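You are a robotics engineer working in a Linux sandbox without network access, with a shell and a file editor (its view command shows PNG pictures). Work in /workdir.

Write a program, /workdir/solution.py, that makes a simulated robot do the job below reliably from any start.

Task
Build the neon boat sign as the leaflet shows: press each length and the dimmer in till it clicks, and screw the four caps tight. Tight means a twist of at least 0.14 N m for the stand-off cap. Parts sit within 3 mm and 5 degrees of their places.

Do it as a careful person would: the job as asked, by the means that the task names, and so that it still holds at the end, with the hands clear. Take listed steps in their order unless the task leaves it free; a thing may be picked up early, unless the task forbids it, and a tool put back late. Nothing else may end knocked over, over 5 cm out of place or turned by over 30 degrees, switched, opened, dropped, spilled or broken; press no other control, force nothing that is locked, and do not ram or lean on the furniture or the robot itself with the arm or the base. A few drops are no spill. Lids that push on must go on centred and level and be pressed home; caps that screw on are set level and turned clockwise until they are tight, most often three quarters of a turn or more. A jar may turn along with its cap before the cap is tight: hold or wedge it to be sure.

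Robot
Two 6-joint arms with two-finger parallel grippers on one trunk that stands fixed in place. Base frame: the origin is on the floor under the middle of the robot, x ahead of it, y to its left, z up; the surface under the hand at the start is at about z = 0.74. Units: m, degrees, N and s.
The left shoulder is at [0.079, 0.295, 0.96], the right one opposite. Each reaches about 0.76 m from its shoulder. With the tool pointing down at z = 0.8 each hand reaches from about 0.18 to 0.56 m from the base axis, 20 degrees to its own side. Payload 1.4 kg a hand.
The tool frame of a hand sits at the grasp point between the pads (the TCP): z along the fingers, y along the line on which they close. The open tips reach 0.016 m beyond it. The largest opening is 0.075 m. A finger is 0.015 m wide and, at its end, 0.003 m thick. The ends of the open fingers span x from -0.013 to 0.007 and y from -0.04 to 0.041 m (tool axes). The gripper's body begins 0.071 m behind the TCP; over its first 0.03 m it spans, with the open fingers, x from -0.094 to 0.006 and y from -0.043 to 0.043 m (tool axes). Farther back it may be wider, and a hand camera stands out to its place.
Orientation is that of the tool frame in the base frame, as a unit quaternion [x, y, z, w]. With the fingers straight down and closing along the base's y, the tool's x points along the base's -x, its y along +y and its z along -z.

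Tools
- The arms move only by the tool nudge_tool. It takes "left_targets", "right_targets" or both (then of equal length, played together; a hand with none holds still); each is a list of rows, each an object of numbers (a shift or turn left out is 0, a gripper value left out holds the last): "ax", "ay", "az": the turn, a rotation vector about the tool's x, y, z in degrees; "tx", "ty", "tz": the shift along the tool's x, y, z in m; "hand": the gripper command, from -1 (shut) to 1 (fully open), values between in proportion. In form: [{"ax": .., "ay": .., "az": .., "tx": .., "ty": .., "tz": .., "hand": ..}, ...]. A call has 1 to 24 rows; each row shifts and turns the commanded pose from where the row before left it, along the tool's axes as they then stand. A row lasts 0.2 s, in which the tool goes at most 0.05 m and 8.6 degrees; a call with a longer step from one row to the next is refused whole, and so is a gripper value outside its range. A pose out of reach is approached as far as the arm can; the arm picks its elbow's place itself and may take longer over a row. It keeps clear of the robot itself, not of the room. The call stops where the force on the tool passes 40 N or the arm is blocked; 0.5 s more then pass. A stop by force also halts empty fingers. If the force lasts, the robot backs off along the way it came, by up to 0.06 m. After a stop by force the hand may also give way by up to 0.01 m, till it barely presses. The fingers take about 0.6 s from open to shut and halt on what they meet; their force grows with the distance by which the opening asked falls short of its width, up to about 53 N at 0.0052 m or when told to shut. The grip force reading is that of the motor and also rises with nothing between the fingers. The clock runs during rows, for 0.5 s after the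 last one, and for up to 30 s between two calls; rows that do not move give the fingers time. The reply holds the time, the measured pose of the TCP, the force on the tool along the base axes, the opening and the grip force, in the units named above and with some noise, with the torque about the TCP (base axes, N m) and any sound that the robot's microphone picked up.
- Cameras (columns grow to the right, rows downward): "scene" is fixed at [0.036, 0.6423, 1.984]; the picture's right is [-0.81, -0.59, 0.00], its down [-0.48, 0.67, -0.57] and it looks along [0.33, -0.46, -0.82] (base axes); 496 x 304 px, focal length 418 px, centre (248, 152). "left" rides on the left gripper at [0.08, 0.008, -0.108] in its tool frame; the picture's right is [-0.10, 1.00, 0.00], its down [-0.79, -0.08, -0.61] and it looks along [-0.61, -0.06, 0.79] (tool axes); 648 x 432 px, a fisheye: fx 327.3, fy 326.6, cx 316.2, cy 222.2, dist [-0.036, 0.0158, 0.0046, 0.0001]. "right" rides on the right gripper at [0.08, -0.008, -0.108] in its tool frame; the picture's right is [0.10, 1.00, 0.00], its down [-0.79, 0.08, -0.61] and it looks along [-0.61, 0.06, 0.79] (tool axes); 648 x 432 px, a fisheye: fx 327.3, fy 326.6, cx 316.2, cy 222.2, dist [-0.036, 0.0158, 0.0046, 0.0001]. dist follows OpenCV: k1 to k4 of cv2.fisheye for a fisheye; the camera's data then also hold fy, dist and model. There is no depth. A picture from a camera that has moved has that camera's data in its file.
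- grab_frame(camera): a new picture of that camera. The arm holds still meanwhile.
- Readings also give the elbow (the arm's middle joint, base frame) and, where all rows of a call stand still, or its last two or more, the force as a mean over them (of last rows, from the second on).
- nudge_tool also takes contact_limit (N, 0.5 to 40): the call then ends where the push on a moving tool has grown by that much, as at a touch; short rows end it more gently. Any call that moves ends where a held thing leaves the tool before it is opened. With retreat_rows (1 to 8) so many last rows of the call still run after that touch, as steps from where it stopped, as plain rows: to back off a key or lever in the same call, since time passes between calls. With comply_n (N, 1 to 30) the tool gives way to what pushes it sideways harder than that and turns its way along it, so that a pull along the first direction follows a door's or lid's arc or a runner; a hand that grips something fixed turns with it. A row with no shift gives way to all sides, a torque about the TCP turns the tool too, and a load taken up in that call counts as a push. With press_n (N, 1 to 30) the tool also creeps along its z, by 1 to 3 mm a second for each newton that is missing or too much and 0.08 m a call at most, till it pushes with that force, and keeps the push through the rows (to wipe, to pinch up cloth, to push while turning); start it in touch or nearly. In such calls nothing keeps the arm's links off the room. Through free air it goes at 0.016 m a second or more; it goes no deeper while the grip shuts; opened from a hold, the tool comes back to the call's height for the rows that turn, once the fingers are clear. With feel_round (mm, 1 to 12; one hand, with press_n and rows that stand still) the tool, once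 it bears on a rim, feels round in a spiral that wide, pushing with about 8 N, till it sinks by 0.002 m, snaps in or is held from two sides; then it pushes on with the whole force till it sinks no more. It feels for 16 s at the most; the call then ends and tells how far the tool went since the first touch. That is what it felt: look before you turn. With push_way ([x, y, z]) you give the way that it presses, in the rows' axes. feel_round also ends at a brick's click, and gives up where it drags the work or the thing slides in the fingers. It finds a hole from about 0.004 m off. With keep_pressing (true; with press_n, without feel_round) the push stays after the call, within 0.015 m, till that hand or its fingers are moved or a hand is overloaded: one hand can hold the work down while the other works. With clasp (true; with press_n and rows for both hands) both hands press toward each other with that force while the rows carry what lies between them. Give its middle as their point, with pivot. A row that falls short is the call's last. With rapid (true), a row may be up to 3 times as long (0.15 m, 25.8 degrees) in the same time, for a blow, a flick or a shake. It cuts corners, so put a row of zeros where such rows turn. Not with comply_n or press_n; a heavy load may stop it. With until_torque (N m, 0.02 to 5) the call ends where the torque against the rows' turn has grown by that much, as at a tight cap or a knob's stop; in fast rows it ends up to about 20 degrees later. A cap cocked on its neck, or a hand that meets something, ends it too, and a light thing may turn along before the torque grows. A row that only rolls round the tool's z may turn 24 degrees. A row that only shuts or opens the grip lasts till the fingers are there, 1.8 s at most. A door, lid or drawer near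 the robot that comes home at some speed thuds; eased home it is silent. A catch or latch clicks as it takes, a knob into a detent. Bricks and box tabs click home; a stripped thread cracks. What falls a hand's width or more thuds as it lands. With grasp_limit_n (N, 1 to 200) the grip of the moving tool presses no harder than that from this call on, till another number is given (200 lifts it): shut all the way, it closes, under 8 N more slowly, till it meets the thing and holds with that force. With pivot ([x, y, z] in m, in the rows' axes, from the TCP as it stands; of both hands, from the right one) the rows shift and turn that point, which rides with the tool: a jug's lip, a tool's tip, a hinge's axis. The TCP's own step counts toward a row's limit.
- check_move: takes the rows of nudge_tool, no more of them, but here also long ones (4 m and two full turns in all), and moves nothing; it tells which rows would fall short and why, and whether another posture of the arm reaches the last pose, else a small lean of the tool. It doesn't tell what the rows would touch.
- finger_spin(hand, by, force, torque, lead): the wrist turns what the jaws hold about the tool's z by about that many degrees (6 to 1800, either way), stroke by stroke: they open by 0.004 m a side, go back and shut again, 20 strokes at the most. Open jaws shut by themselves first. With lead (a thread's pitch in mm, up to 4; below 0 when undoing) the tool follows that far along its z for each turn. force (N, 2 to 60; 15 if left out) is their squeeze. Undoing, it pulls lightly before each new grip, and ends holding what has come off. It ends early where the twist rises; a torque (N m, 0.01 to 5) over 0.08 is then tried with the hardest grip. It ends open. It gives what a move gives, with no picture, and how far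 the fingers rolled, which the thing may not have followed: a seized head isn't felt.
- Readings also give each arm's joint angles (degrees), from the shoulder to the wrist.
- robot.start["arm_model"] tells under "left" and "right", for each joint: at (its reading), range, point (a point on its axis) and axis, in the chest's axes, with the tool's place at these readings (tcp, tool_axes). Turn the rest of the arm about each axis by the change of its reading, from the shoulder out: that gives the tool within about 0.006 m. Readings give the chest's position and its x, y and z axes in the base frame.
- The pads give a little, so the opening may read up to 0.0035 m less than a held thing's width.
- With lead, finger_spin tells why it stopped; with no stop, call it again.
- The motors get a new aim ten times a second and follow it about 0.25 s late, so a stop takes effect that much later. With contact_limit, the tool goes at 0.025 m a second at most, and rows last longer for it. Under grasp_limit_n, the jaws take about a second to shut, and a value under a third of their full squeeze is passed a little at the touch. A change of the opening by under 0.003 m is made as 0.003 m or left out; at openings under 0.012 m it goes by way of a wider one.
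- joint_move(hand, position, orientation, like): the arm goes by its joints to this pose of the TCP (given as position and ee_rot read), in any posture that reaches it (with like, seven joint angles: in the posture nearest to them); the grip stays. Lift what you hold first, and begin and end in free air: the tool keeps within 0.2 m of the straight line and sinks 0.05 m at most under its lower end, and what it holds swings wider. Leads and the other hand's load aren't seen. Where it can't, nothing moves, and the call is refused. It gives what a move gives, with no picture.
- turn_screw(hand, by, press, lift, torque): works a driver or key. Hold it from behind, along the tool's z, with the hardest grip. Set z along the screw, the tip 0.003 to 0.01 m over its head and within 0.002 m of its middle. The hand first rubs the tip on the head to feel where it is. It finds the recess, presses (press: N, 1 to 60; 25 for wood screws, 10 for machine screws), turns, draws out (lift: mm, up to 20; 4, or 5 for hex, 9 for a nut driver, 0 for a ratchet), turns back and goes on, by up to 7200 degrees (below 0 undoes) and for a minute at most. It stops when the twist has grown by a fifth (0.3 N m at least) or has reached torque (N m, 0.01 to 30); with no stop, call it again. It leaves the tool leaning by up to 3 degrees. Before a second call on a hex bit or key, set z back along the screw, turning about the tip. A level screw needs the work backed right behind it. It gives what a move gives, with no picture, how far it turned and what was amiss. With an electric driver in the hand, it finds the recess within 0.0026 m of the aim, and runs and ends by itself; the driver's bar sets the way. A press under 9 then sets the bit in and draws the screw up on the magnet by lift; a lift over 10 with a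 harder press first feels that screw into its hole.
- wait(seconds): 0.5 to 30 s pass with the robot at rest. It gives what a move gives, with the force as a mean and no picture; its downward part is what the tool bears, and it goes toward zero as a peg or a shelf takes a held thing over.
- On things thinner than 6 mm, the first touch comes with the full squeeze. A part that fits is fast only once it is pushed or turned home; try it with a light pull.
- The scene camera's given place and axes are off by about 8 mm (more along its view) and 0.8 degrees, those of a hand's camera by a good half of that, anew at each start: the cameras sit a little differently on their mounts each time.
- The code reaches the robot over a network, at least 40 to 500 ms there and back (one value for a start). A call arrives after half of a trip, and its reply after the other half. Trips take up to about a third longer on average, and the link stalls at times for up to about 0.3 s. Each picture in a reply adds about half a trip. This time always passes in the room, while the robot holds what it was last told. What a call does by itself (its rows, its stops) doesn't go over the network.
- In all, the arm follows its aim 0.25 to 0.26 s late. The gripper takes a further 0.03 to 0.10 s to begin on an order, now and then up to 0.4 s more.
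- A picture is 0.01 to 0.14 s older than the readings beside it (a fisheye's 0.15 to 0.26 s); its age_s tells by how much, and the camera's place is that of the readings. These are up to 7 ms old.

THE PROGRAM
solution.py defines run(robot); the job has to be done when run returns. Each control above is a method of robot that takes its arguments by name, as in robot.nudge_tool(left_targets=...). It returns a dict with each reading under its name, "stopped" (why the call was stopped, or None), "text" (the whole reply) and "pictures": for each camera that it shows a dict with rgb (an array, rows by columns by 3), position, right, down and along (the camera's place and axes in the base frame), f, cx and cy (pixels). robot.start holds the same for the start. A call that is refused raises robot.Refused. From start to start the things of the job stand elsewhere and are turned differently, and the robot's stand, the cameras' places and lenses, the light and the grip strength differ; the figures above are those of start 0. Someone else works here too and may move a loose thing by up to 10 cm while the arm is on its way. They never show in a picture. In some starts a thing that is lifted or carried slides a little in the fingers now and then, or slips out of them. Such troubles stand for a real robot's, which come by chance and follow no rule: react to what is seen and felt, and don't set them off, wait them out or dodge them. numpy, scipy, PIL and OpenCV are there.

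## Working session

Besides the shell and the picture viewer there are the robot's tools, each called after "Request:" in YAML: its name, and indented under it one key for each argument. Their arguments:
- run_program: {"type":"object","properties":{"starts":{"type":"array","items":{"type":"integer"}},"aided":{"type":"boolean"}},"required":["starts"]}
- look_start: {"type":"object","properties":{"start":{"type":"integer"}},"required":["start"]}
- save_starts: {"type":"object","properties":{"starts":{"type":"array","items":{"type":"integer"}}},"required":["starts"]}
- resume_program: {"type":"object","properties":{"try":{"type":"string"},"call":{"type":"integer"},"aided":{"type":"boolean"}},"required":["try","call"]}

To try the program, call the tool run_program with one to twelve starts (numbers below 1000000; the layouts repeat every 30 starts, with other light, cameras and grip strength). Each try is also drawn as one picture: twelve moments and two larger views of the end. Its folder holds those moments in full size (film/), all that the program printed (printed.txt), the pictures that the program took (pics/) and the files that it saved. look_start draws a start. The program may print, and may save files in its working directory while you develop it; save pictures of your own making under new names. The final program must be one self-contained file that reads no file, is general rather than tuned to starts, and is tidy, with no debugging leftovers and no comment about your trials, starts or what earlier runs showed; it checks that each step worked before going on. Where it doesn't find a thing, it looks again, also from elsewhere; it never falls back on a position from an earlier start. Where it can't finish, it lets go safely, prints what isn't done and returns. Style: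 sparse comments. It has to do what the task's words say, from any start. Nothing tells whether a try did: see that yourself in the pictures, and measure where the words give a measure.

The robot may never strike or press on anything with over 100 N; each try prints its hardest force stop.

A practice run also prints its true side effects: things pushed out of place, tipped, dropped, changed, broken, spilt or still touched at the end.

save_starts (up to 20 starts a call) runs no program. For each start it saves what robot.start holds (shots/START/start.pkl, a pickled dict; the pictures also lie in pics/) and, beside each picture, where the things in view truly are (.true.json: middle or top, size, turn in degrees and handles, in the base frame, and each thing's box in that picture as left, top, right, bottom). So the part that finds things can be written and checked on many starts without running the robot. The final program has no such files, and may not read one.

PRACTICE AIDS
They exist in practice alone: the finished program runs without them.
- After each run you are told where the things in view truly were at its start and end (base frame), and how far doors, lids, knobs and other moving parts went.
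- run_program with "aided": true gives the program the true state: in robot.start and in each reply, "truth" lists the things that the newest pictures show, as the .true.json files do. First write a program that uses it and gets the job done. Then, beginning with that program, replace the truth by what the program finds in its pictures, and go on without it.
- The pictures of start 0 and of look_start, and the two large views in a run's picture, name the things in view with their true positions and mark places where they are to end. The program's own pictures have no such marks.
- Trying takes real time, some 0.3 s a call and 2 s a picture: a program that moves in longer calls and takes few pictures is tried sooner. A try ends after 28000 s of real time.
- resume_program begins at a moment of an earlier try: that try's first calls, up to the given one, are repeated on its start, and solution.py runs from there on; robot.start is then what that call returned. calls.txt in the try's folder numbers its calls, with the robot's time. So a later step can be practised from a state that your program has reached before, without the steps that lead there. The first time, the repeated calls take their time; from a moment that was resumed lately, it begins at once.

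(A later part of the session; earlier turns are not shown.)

View /workdir/tmp/m.png

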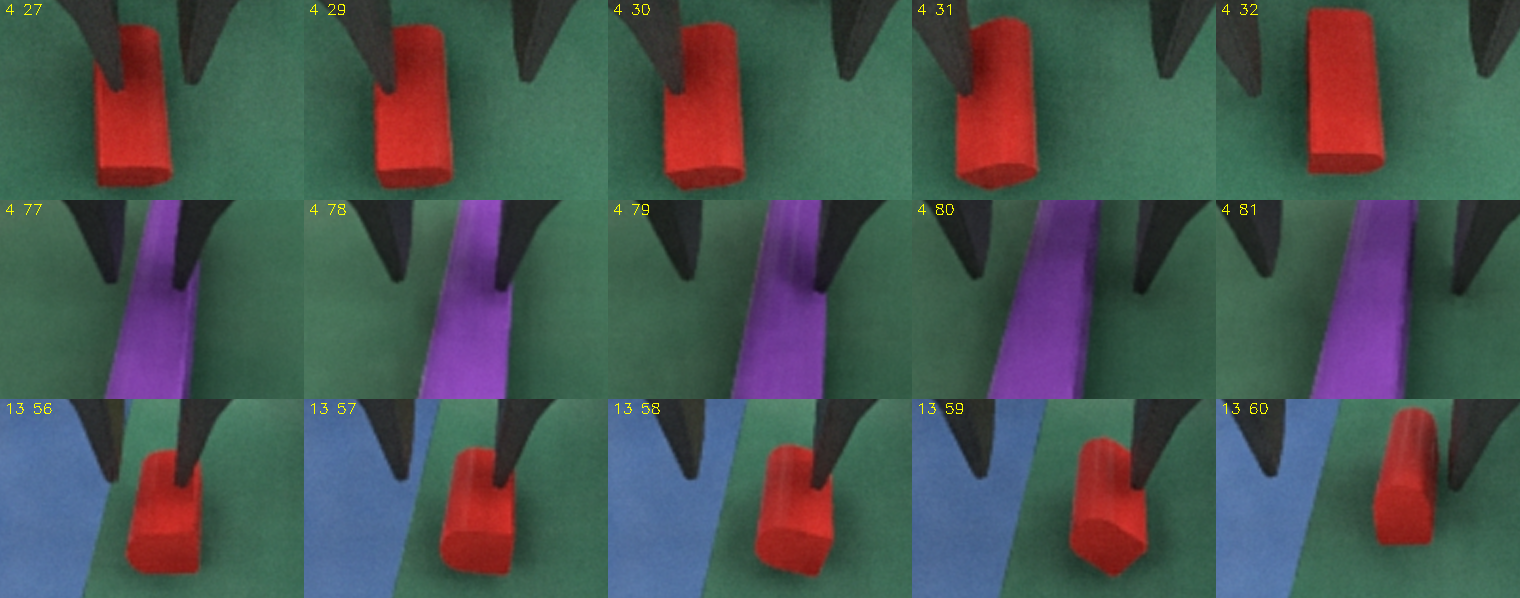

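```bash
cd /workdir && wc -l src/*.py && cat src/10_geom.py src/40_arm.py
```

```text
   176 src/10_geom.py
   164 src/20_shapes.py
   454 src/30_vision.py
   294 src/40_arm.py
   175 src/50_bench.py
   312 src/60_plan.py
   153 src/70_hands.py
   377 src/80_work.py
   113 src/85_caps.py
   167 src/90_job.py
  2385 total
"""Builds the neon boat sign with two arms, working from the hand cameras."""
import contextlib
import functools
import itertools
import re

import cv2
import numpy as np
from scipy.spatial.transform import Rotation

TABLE_Z = 0.74
BOARD_Z = 0.7665
UP = np.array([0.0, 0.0, 1.0])
DOWN = np.diag([-1.0, 1.0, -1.0])
SIDE = {'left': 1, 'right': -1}


class Trouble(Exception):
    """A step did not work out; it may be tried again."""


# ---------------------------------------------------------------- geometry

def pose(rot=None, pos=(0.0, 0.0, 0.0)):
    rot, pos = np.eye(3) if rot is None else np.asarray(rot), np.asarray(pos, float)
    out = np.zeros(np.broadcast_shapes(rot.shape[:-2], pos.shape[:-1]) + (4, 4))
    out[..., :3, :3], out[..., :3, 3], out[..., 3, 3] = rot, pos, 1
    return out


def turn(axis, degrees):
    a = np.radians(degrees)
    i, j = (axis + 1) % 3, (axis + 2) % 3
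    out = np.zeros(np.shape(a) + (3, 3))
    out[..., axis, axis] = 1
    out[..., i, i] = out[..., j, j] = np.cos(a)
    out[..., j, i], out[..., i, j] = np.sin(a), -np.sin(a)
    return out


def inv(m):
    rot = np.swapaxes(m[..., :3, :3], -1, -2)
    return pose(rot, -(rot @ m[..., :3, 3:])[..., 0])


def apply(m, points):
    points = np.asarray(points, float)
    if m.ndim == 2:
        return points @ m[:3, :3].T + m[:3, 3]
    return points @ np.swapaxes(m[..., :3, :3], -1, -2) + m[..., None, :3, 3]


def twist(x):
    return pose(Rotation.from_rotvec(x[3:]).as_matrix(), x[:3])


def untwist(m):
    return np.concatenate([m[..., :3, 3], Rotation.from_matrix(m[..., :3, :3]).as_rotvec()], -1)


def shifted(m, offset):
    out = np.array(m)
    out[..., :3, 3] += offset
    return out


def flat_pose(x, y, z, yaw):
    return pose(turn(2, yaw), np.stack(np.broadcast_arrays(x, y, z), -1))


def yaw_of(m):
    return np.degrees(np.arctan2(m[..., 1, 0], m[..., 0, 0]))


def unit(v):
    return v / np.maximum(np.linalg.norm(v, axis=-1, keepdims=True), 1e-12)


def norm(v):
    return np.linalg.norm(v, axis=-1)


def angle_between(a, b):
    return np.degrees(np.arccos(np.clip(np.sum(unit(a) * unit(b), -1), -1, 1)))


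def blend(a, b, count):
    """Poses on the straight way from a to b, without a."""
    t = np.arange(1, count + 1)[:, None] / count
    spin = untwist(inv(a) @ b)[3:]
    return pose(a[:3, :3] @ Rotation.from_rotvec(spin * t).as_matrix(), a[:3, 3] + t * (b[:3, 3] - a[:3, 3]))


def grid(*axes):
    return np.stack(np.meshgrid(*axes, indexing='ij'), -1).reshape(-1, len(axes))


# ---------------------------------------------------------------- kinematics

JOINT_AXES = (2, 1, 1, 1, 2, 0)
LINKS = ((0.02, 0, 0), (0, 0, 0.264), (0.245, 0, 0.06), (0.0741, 0, 0), (0, 0, 0))
FLANGE = pose([[0, 0, 1], [0, 1, 0], [-1, 0, 0]], (0.1663, 0, -0.044))
LINK_MASSES = ((1, 1.47, (0, 0, 0.13)), (2, 0.98, (0.12, 0, 0.055)), (3, 0.47, (0.055, 0, 0.03)),
               (4, 0.4, (0, 0, 0)), (5, 0.75, (0.07, 0, -0.01)))
HAND_BALLS = np.array([(0.063, 0, -0.115, 0.039), (-0.03, 0, -0.057, 0.08)])  # centre and radius
BASE_CORNER = (0.158, 0.425, 0.845)


def arm_root(hand):
    return np.array([0.06, 0.3 * SIDE[hand], 0.96])


def link_frames(hand, q):
    frames = [pose(turn(2, q[..., 0]), arm_root(hand))]
    for j in range(1, 6):
        frames.append(frames[-1] @ pose(turn(JOINT_AXES[j], q[..., j]), LINKS[j - 1]))
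    return frames


def forward(hand, q):
    return link_frames(hand, q)[-1] @ FLANGE


def inverse(hand, m):
    """Joint angles for tool poses; NaN where the arm is too short."""
    rot = m[..., :3, :3]
    wrist = m[..., :3, 3] - 0.1663 * rot[..., 2] - 0.044 * rot[..., 0] - arm_root(hand)
    q1 = np.degrees(np.arctan2(wrist[..., 1], wrist[..., 0]))
    local = turn(2, -q1) @ rot
    q5 = np.degrees(np.arcsin(np.clip(local[..., 1, 2], -1, 1)))
    pitch = np.arctan2(-local[..., 2, 2], local[..., 0, 2])
    rest = turn(2, -q5) @ turn(1, -np.degrees(pitch)) @ local
    q6 = np.degrees(np.arctan2(rest[..., 2, 1], rest[..., 1, 1]))
    out = np.hypot(wrist[..., 0], wrist[..., 1]) - 0.02 - 0.0741 * np.cos(pitch)
    high = wrist[..., 2] + 0.0741 * np.sin(pitch)
    a, b, d = 0.264, np.hypot(0.245, 0.06), np.hypot(out, high)
    with np.errstate(invalid='ignore'):
        q2 = np.degrees(np.arctan2(out, high) - np.arccos((a * a + d * d - b * b) / (2 * a * d)))
        q3 = np.degrees(np.pi / 2 - np.arccos((a * a + b * b - d * d) / (2 * a * b)) + np.arctan2(0.06, 0.245))
    return np.stack([q1, q2, q3, np.degrees(pitch) - q2 - q3, q5, q6], -1)


def jacobian(hand, q, point=None):
    """Rows: shift of the point (m) and turn (rad) for one radian of each joint."""
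    frames = link_frames(hand, q)
    point = (frames[-1] @ FLANGE)[..., :3, 3] if point is None else point
    axes = [f[..., :3, a] for f, a in zip(frames, JOINT_AXES)]
    return np.stack([np.concatenate([np.cross(a, point - f[..., :3, 3]), a], -1) for a, f in zip(axes, frames)], -1)


def off_body(hand, q):
    """The room between the hand and the robot's base or the arm's post, as the robot itself reckons it."""
    balls = apply(forward(hand, q), HAND_BALLS[:, :3])
    base, post = norm((abs(balls) - BASE_CORNER).clip(0)), norm(balls[..., :2] - arm_root(hand)[:2]) - 0.053
    return (np.minimum(base, post) - HAND_BALLS[:, 3]).min(-1)


def weight_torque(hand, q):
    frames = link_frames(hand, q)
    torque, mass, moment = np.zeros(np.shape(q)), 0.0, 0.0
    for j, m, centre in LINK_MASSES[::-1]:
        mass += m
        moment = moment + m * (frames[j][..., :3, :3] @ np.array(centre, float) + frames[j][..., :3, 3])
        lever, axis = moment - mass * frames[j][..., :3, 3], frames[j][..., :3, JOINT_AXES[j]]
        torque[..., j] = 9.81 * (lever[..., 0] * axis[..., 1] - lever[..., 1] * axis[..., 0])
    return torque


def read_joints(hand, reply):
    """Joint readings, sharpened by the finer reading of the tool's position."""
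    j, side = reply[hand + '_joint angles'], SIDE[hand]
    q = np.array([-side * j[0], j[1], j[3] - 90, j[4], side * (j[5] - 90), -side * j[6]])
    jac = np.radians(jacobian(hand, q)[:3])
    miss = np.array(reply[hand + '_position']) - forward(hand, q)[:3, 3]
    return q + jac.T @ np.linalg.solve(jac @ jac.T + np.eye(3) * 0.002 ** 2, miss)

# ---------------------------------------------------------------- the arms

# Joint offsets (degrees), then shift and turn of the arm's root and of its flange.
ERROR_MEAN = np.r_[np.zeros(8), -0.003, 0, -0.014, np.zeros(7)]
ERROR_SPREAD = np.r_[0.4, 0.6, 0.6, 2.5, 2, 0.7, np.array([9, 4, 3]) * MM, np.radians([0.2, 0.5, 0.5]),
                     np.array([8, 5, 7]) * MM, np.radians([0.7, 0.9, 4.5])]
SAG = np.array([0, 0.045, 0.022, 0.254, 0.607, 0])  # degrees per N m
BACKLASH = np.array([0.177, 0.097, 0.035, 0.057, 0.108, 0.066])
STIFFNESS = np.radians([80, 80, 80, 10, 10, 10])  # N m per degree
BIAS = np.array([0, -0.22, 0.05, -0.2, 0.04, 0])  # the middle of a joint's friction, degrees
JITTER = np.array([0.06, 0.14, 0.22, 0.13, 0.08, 0.1])  # how exactly a joint stops after a run
STICK = np.array([0.12, 0.17, 0.5, 0.15, 0.16, 0.1])  # and after a small step
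LOW, HIGH = np.array([-100, -70, -68, -84, -78, -113]), np.array([100, 108, 74, 84, 78, 113])
ACROSS = 72  # how far an arm may swing in front of the trunk
SUBSETS, SHOULDER = grid(*[(0, 1)] * 6), np.eye(6)[1]
MOST_LEAD = np.repeat((18, 25), 3)  # how far a joint's aim may be ahead of it in a push, degrees
LIGHT_PUSH, BODY_GAP = 7, 0.012
PUSHES = grid(*[np.linspace(-0.35, 0.35, 15)] * 2, (-1,))
TOLERANCE = np.array([0.0005, 0.0005, 0.0012])
LOOSE = np.diag(1 / np.r_[0.001, 0.001, 0.001, np.radians([2.5, 2.5, 2])])


def sag(hand, q):
    torque = weight_torque(hand, q)
    return SAG * torque + np.array([0, 0, 0, 0.16, 0, 0]) * np.tanh(torque / 0.1)


def true_tool(hand, errors, sagged):
    root = pose(None, arm_root(hand))
    return root @ twist(errors[6:12]) @ inv(root) @ forward(hand, sagged + errors[:6]) @ twist(errors[12:])


class Arm:
    """One arm: knows its true pose from its calibration, and steers its joints through their friction."""

    def __init__(self, robot, hand, sounds):
        self.robot, self.hand, self.sounds = robot, hand, sounds
        self.errors, self.mount, self.gain = ERROR_MEAN.copy(), MOUNT[hand], np.ones(3)
        self.aim, self.adrift = read_joints(hand, robot.start), True
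        self.low, self.high, self.trails = LOW.copy(), HIGH.copy(), np.zeros((2, 6, 3)).tolist()
        (self.low if hand == 'left' else self.high)[0] = -SIDE[hand] * ACROSS
        self.read(robot.start)

    def band(self, q):
        """How far a joint's reading trails its aim."""
        load = abs(weight_torque(self.hand, q))
        return np.array([0.35, 0.06, 1.1, 1.12, 1.03, 0.8]) + load * (0, 0.15, 0, 0, 0, 0)

    def hear(self, reply):
        self.sounds.extend((sound, self.tool[:3, 3]) for sound in re.findall(r'\b(snap|pop)\b', reply['text']))

    def read(self, reply):
        reading = read_joints(self.hand, reply)
        self.q = reading - BACKLASH * np.clip(1.3 * (self.aim - reading) / self.band(reading), -1, 1)
        self.width, self.force = reply[self.hand + '_width'], np.array(reply[self.hand + '_ft_force'])
        self.reply = reply

    def tool_at(self, q):
        return true_tool(self.hand, self.errors, q + sag(self.hand, q))

    @property
    def tool(self):
        return self.tool_at(self.q)

    def sagged_joints(self, tools):
        root = pose(None, arm_root(self.hand))
        nominal = (root @ inv(twist(self.errors[6:12])) @ inv(root)) @ tools @ inv(twist(self.errors[12:]))
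        return inverse(self.hand, nominal) - self.errors[:6]

    def joints(self, tools):
        """Joint angles for true tool poses; NaN for those out of reach."""
        sagged = self.sagged_joints(tools)
        q = sagged - sag(self.hand, sagged - sag(self.hand, sagged))
        q[~np.all((q > self.low) & (q < self.high), -1)] = np.nan
        return q

    def near(self, tool, offset):
        """The shifted pose, leaned so that the sticky elbow need not turn on the way between the two."""
        q = self.sagged_joints(tool)
        leans = Rotation.from_rotvec(np.outer(np.linspace(-0.06, 0.06, 41), turn(2, np.nan_to_num(q[0]))[:, 1]))
        tools = pose(leans.as_matrix() @ tool[:3, :3], tool[:3, 3] + offset)
        bend = abs(self.joints(tools)[:, 2] - self.joints(tool)[2])
        return shifted(tool, offset) if np.isnan(bend).all() else tools[np.nanargmin(bend)]

    def send(self, aims, opening=None, opening_row=0, **options):
        """Plays joint aims as rows. A call that is cut short raises Trouble."""
        if self.adrift:
            self.jump(self.aim)
        rows, last = [], self.aim
        for aim in aims:
            for count in range(1, 200):
                poses = forward(self.hand, np.linspace(last, aim, count + 1))
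                steps = untwist(inv(poses[:-1]) @ poses[1:])
                if norm(steps[:, :3]).max() < 0.048 and norm(steps[:, 3:]).max() < np.radians(8.4):
                    break
            rows += [dict(zip(('tx', 'ty', 'tz', 'ax', 'ay', 'az'), map(float, (*s[:3], *np.degrees(s[3:]))))) for s in steps]
            last = aim
        for row, width in zip(rows[opening_row:], () if opening is None else np.atleast_1d(opening)):
            row['hand'] = float(np.clip(2 * width / WIDE_OPEN - 1, -1, 1))
        self.aim = last
        for first in range(0, len(rows), 24):
            try:
                reply = self.robot.nudge_tool(**{self.hand + '_targets': rows[first:first + 24]}, **options)
            except self.robot.Refused as refusal:
                reply = dict(self.reply, stopped=str(refusal), text='')
            self.hear(reply)
            if reply['stopped'] or 'out of reach' in reply['text']:
                self.aim, self.adrift = read_joints(self.hand, reply), True
                self.read(reply)
                raise Trouble(reply['stopped'] or 'a pose is out of reach')
        self.read(reply)

    def jump(self, q):
        """Moves by an absolute command, which also makes the aim known again."""
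        tool, side = forward(self.hand, q), SIDE[self.hand]
        like = [-side * q[0], q[1], 0, q[2] + 90, q[3], side * q[4] + 90, -side * q[5]]
        self.adrift = False
        try:
            reply = self.robot.joint_move(hand=self.hand, position=tool[:3, 3].tolist(), like=[float(a) for a in like],
                                          orientation=Rotation.from_matrix(tool[:3, :3]).as_quat().tolist())
        except self.robot.Refused:
            return
        self.aim = q
        self.hear(reply)
        self.read(reply)

    def lead(self, q, way):
        """The aim, less the angle, at which joints that turn this way come to rest."""
        back, forth = np.array([[np.median(seen[-25:]) for seen in side] for side in self.trails])
        return BIAS + way * (self.band(q) + BACKLASH) + (1 - way) / 2 * back + (1 + way) / 2 * forth

    def learn_friction(self, step):
        trail = self.aim - self.q - BIAS - np.sign(step) * (self.band(self.q) + BACKLASH)
        for j in np.flatnonzero((abs(step) > 1.2) & (abs(trail) < 0.8)):
            self.trails[int(step[j] > 0)][j].append(trail[j])

    def glide(self, path, opening=None, **options):
        """Follows joint poses, each joint led by its friction, and slows down at the end."""
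        if not len(path) or np.isnan(path).any():
            raise Trouble('a pose is out of reach')
        aims, last, lead = [], self.q, self.aim - self.q
        for q in path:
            lead = np.where(abs(q - last) > 0.3, self.lead(q, np.sign(q - last)), lead)
            aims.append(q + lead)
            last, step = q, q - last
        longest = max(abs(step).max(), 0.1)
        ending = [aims[-1] - step * rest / longest for rest in (5, 2, 0.6, 0, 0) if rest < longest]
        self.send(aims[:-1] + ending, opening, **options)
        self.learn_friction(step)
        self.adrift = abs(self.q - last).max() > 2.5
        if self.adrift: log('  ADRIFT',self.q-last) #dbg

    def miss(self, tool, q=None):
        now = self.tool_at(self.q if q is None else q)
        return np.r_[tool[:3, 3] - now[:3, 3], Rotation.from_matrix(tool[:3, :3] @ now[:3, :3].T).as_rotvec()]

    def step_to(self, tool, weights):
        """A joint move to a nearby pose, leaving still those joints whose jitter would do more harm than good."""
        def solve(parts, miss):
            return np.linalg.solve(np.swapaxes(parts, -1, -2) @ parts + np.eye(6) * 0.01, (miss @ parts)[..., None])[..., 0]

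        jac, miss = weights @ np.radians(jacobian(self.hand, self.q)), weights @ self.miss(tool)
        steps = solve(jac * SUBSETS[:, None], miss)
        jitter = np.where(abs(steps) > 1.2, JITTER, STICK) * SUBSETS * norm(jac.T)
        best = (norm(steps @ jac.T - miss) ** 2 + norm(jitter) ** 2).argmin()
        step = steps[best] + solve(jac * SUBSETS[best], weights @ self.miss(tool, self.q + steps[best]))
        return step * SUBSETS[best]

    def creep(self, step):
        """A short, slow move: takes up the slack in the joints that have to turn, then turns them together."""
        if not np.all((self.q + step > self.low - 2) & (self.q + step < self.high + 2)):
            raise Trouble('a pose is out of reach')
        way, middle = np.sign(step), self.lead(self.q, 0)
        start = self.q + np.where(way == 0, middle + 0.85 * (self.aim - self.q - middle), self.lead(self.q, way))
        start = np.where((way * (self.aim - start) > 0) & (abs(step) < 0.5), self.aim, start)
        aims = np.linspace(start, start + step, int(abs(step).max() / 1.2) + 2)
        self.send([*aims[int(abs(start - self.aim).max() < 0.6):], aims[-1]])
        self.learn_friction(step)

    def ease(self, tool, weights=LOOSE):
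        self.creep(self.step_to(tool, weights))

    def settle(self, tool, weights=LOOSE, within=1.8, tries=4):
        """Creeps up on a nearby pose, till the weighted miss is small enough."""
        for _ in range(tries):
            if abs(weights @ self.miss(tool)).max() < within or not self.step_to(tool, weights).any():
                break
            self.ease(tool, weights)

    def nod(self, q, depth):
        """The turn of the shoulder alone that lowers the tool so far: the one move that keeps to its line."""
        return SHOULDER * np.degrees(depth / -jacobian(self.hand, q)[2, 1])

    def raised(self, tool, height):
        q = self.joints(tool)
        if np.isnan(q).any():
            raise Trouble('a pose is out of reach')
        return self.tool_at(q - self.nod(q, height))

    def sink_to(self, tool, beyond):
        self.creep(self.nod(self.q, beyond - self.miss(tool)[2]))

    def aiming_weights(self, points):
        """Weighs a miss by what it does to these points, and hardly at all along the way that the shoulder lowers them."""
        levers = np.asarray(points) - self.tool[:3, 3]
        shifts = [np.c_[np.eye(3), np.cross(np.eye(3), lever).T] / TOLERANCE[:, None] for lever in levers]
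        weights = np.concatenate(shifts + [np.eye(6)[3:] / np.radians(2)])
        way = unit(weights @ jacobian(self.hand, self.q)[:, 1])
        return weights - 0.7 * np.outer(way, way @ weights)

    def pushes(self, q, point, force, slants=PUSHES):
        """The joints' leads for pushes of various slants, and costs for slant, for a strained wrist and for force not to be had."""
        leads, q = force * slants @ jacobian(self.hand, q, point)[..., :3, :] / STIFFNESS, q[..., None, :]
        free = np.minimum(np.where(leads > 0, self.high - q, q - self.low) + 4, MOST_LEAD)
        share = (free / abs(leads).clip(1e-9)).min(-1).clip(0, 1)
        room, left = off_body(self.hand, q), off_body(self.hand, q + leads * share[..., None])
        share *= np.where(left < np.minimum(room, BODY_GAP), (room - BODY_GAP).clip(0) / (room - left).clip(1e-9), 1)
        leads *= share[..., None]
        return leads, ((1 - share) * force / 3) ** 2 + (norm(slants[:, :2]) / 0.15) ** 2 + (abs(leads[..., 3:]).max(-1) / 12) ** 2

    def push(self, point, force):
        """Bears down on what the hand touches, and eases off to a light push."""
        leads, cost = self.pushes(self.q, point, force)
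        lead = leads[cost.argmin()]
        ramp = np.linspace(self.aim, self.q + lead, int(abs(lead).sum() / 7) + 3)[1:]
        q0=self.q #dbg
        self.send([*ramp, *[ramp[-1]] * 3, self.q + lead * LIGHT_PUSH / force])
        log('    push %.0f cost %.1f slant'%(force,cost.min()),PUSHES[cost.argmin(),:2],'F',self.force,'lead',lead,'moved',(self.tool-self.tool_at(q0))[:3,3]*1000,'w %.1f'%(self.width*1000),[s for s,_ in self.sounds]) #dbg

    def grip(self, opening, **options):
        """Moves the fingers; before they open, it takes the strain off the joints."""
        try:
            self.send([self.q + self.lead(self.q, 0)] * 2 if opening else [self.aim], opening, -1, **options)
        except Trouble:
            self.send([self.aim], opening, **options)

    def look(self):
        reply = self.robot.grab_frame(camera=self.hand)
        self.hear(reply)
        shot = reply['pictures'][self.hand]
        self.gain = table_gain(shot['rgb'], self.gain)
        picture = Picture(shot, self.gain, self.mount, self.width)
        picture.q, picture.hand = self.q, self.hand
        picture.place(self.tool)
        return picture


class Calibration:
    """Finds the arms' errors and the board's place from pictures of the board."""

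    def __init__(self, arms):
        self.arms, self.views, self.board = arms, [], flat_pose(0.45, 0, BOARD_Z, 90)

    def add(self, picture, fit):
        if not self.views:
            self.board = flat_pose(*fit.pose[:2, 3], BOARD_Z, yaw_of(fit.pose))
        floor = np.diag(np.r_[[0.0003] * 3, np.radians([0.07] * 3)] ** 2)
        weight = np.linalg.cholesky(np.linalg.inv(np.linalg.inv(fit.information + np.eye(6) * 10) + floor)).T
        self.views.append([picture.hand, picture.q + sag(picture.hand, picture.q), inv(fit.pose) @ picture.camera, weight])
        self.solve(3 if len(self.views) < 20 else 1)

    def move_board(self, seen):
        board = flat_pose(*seen[:2, 3], BOARD_Z, yaw_of(seen))
        for view in self.views:
            view[2] = inv(board) @ self.board @ view[2]
        self.board = board

    def solve(self, rounds):
        groups = {hand: [np.array(c) for c in zip(*(v[1:] for v in self.views if v[0] == hand))] for hand in self.arms}

        def misses(hand, errors, board):
            q, cameras, weights = groups[hand]
            seen = cameras @ inv(self.arms[hand].mount)
            modelled = inv(flat_pose(*board[:2], BOARD_Z, board[2])) @ true_tool(hand, errors, q)
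            spin = Rotation.from_matrix(modelled[:, :3, :3] @ np.swapaxes(seen[:, :3, :3], 1, 2)).as_rotvec()
            return (weights @ np.c_[modelled[:, :3, 3] - seen[:, :3, 3], spin][..., None])[..., 0]

        spread = np.r_[ERROR_SPREAD, ERROR_SPREAD, 0.1, 0.1, 20]
        for _ in range(rounds):
            x = np.concatenate([arm.errors for arm in self.arms.values()] + [self.board[:2, 3], [yaw_of(self.board)]])
            normal, gradient = np.eye(39), (x - np.r_[ERROR_MEAN, ERROR_MEAN, x[36:]]) / spread
            for number, hand in enumerate(self.arms):
                if not groups[hand]:
                    continue
                own = np.r_[18 * number:18 * number + 18, 36:39]
                values = np.array([misses(hand, v[:18], v[18:]) for v in x[own] + np.r_[[np.zeros(21)], np.diag(spread[own]) * 1e-4]])
                trust = np.repeat(1 / (1 + norm(values[0]) ** 2 / 100), 6)
                jac = (values[1:] - values[0]).reshape(21, -1) / 1e-4
                normal[np.ix_(own, own)] += (jac * trust) @ jac.T
                gradient[own] += (jac * trust) @ values[0].ravel()
            x -= np.linalg.solve(normal, gradient) * spread
            for number, arm in enumerate(self.arms.values()):
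                arm.errors = x[18 * number:18 * number + 18]
            self.board = flat_pose(*x[36:38], BOARD_Z, x[38])
```

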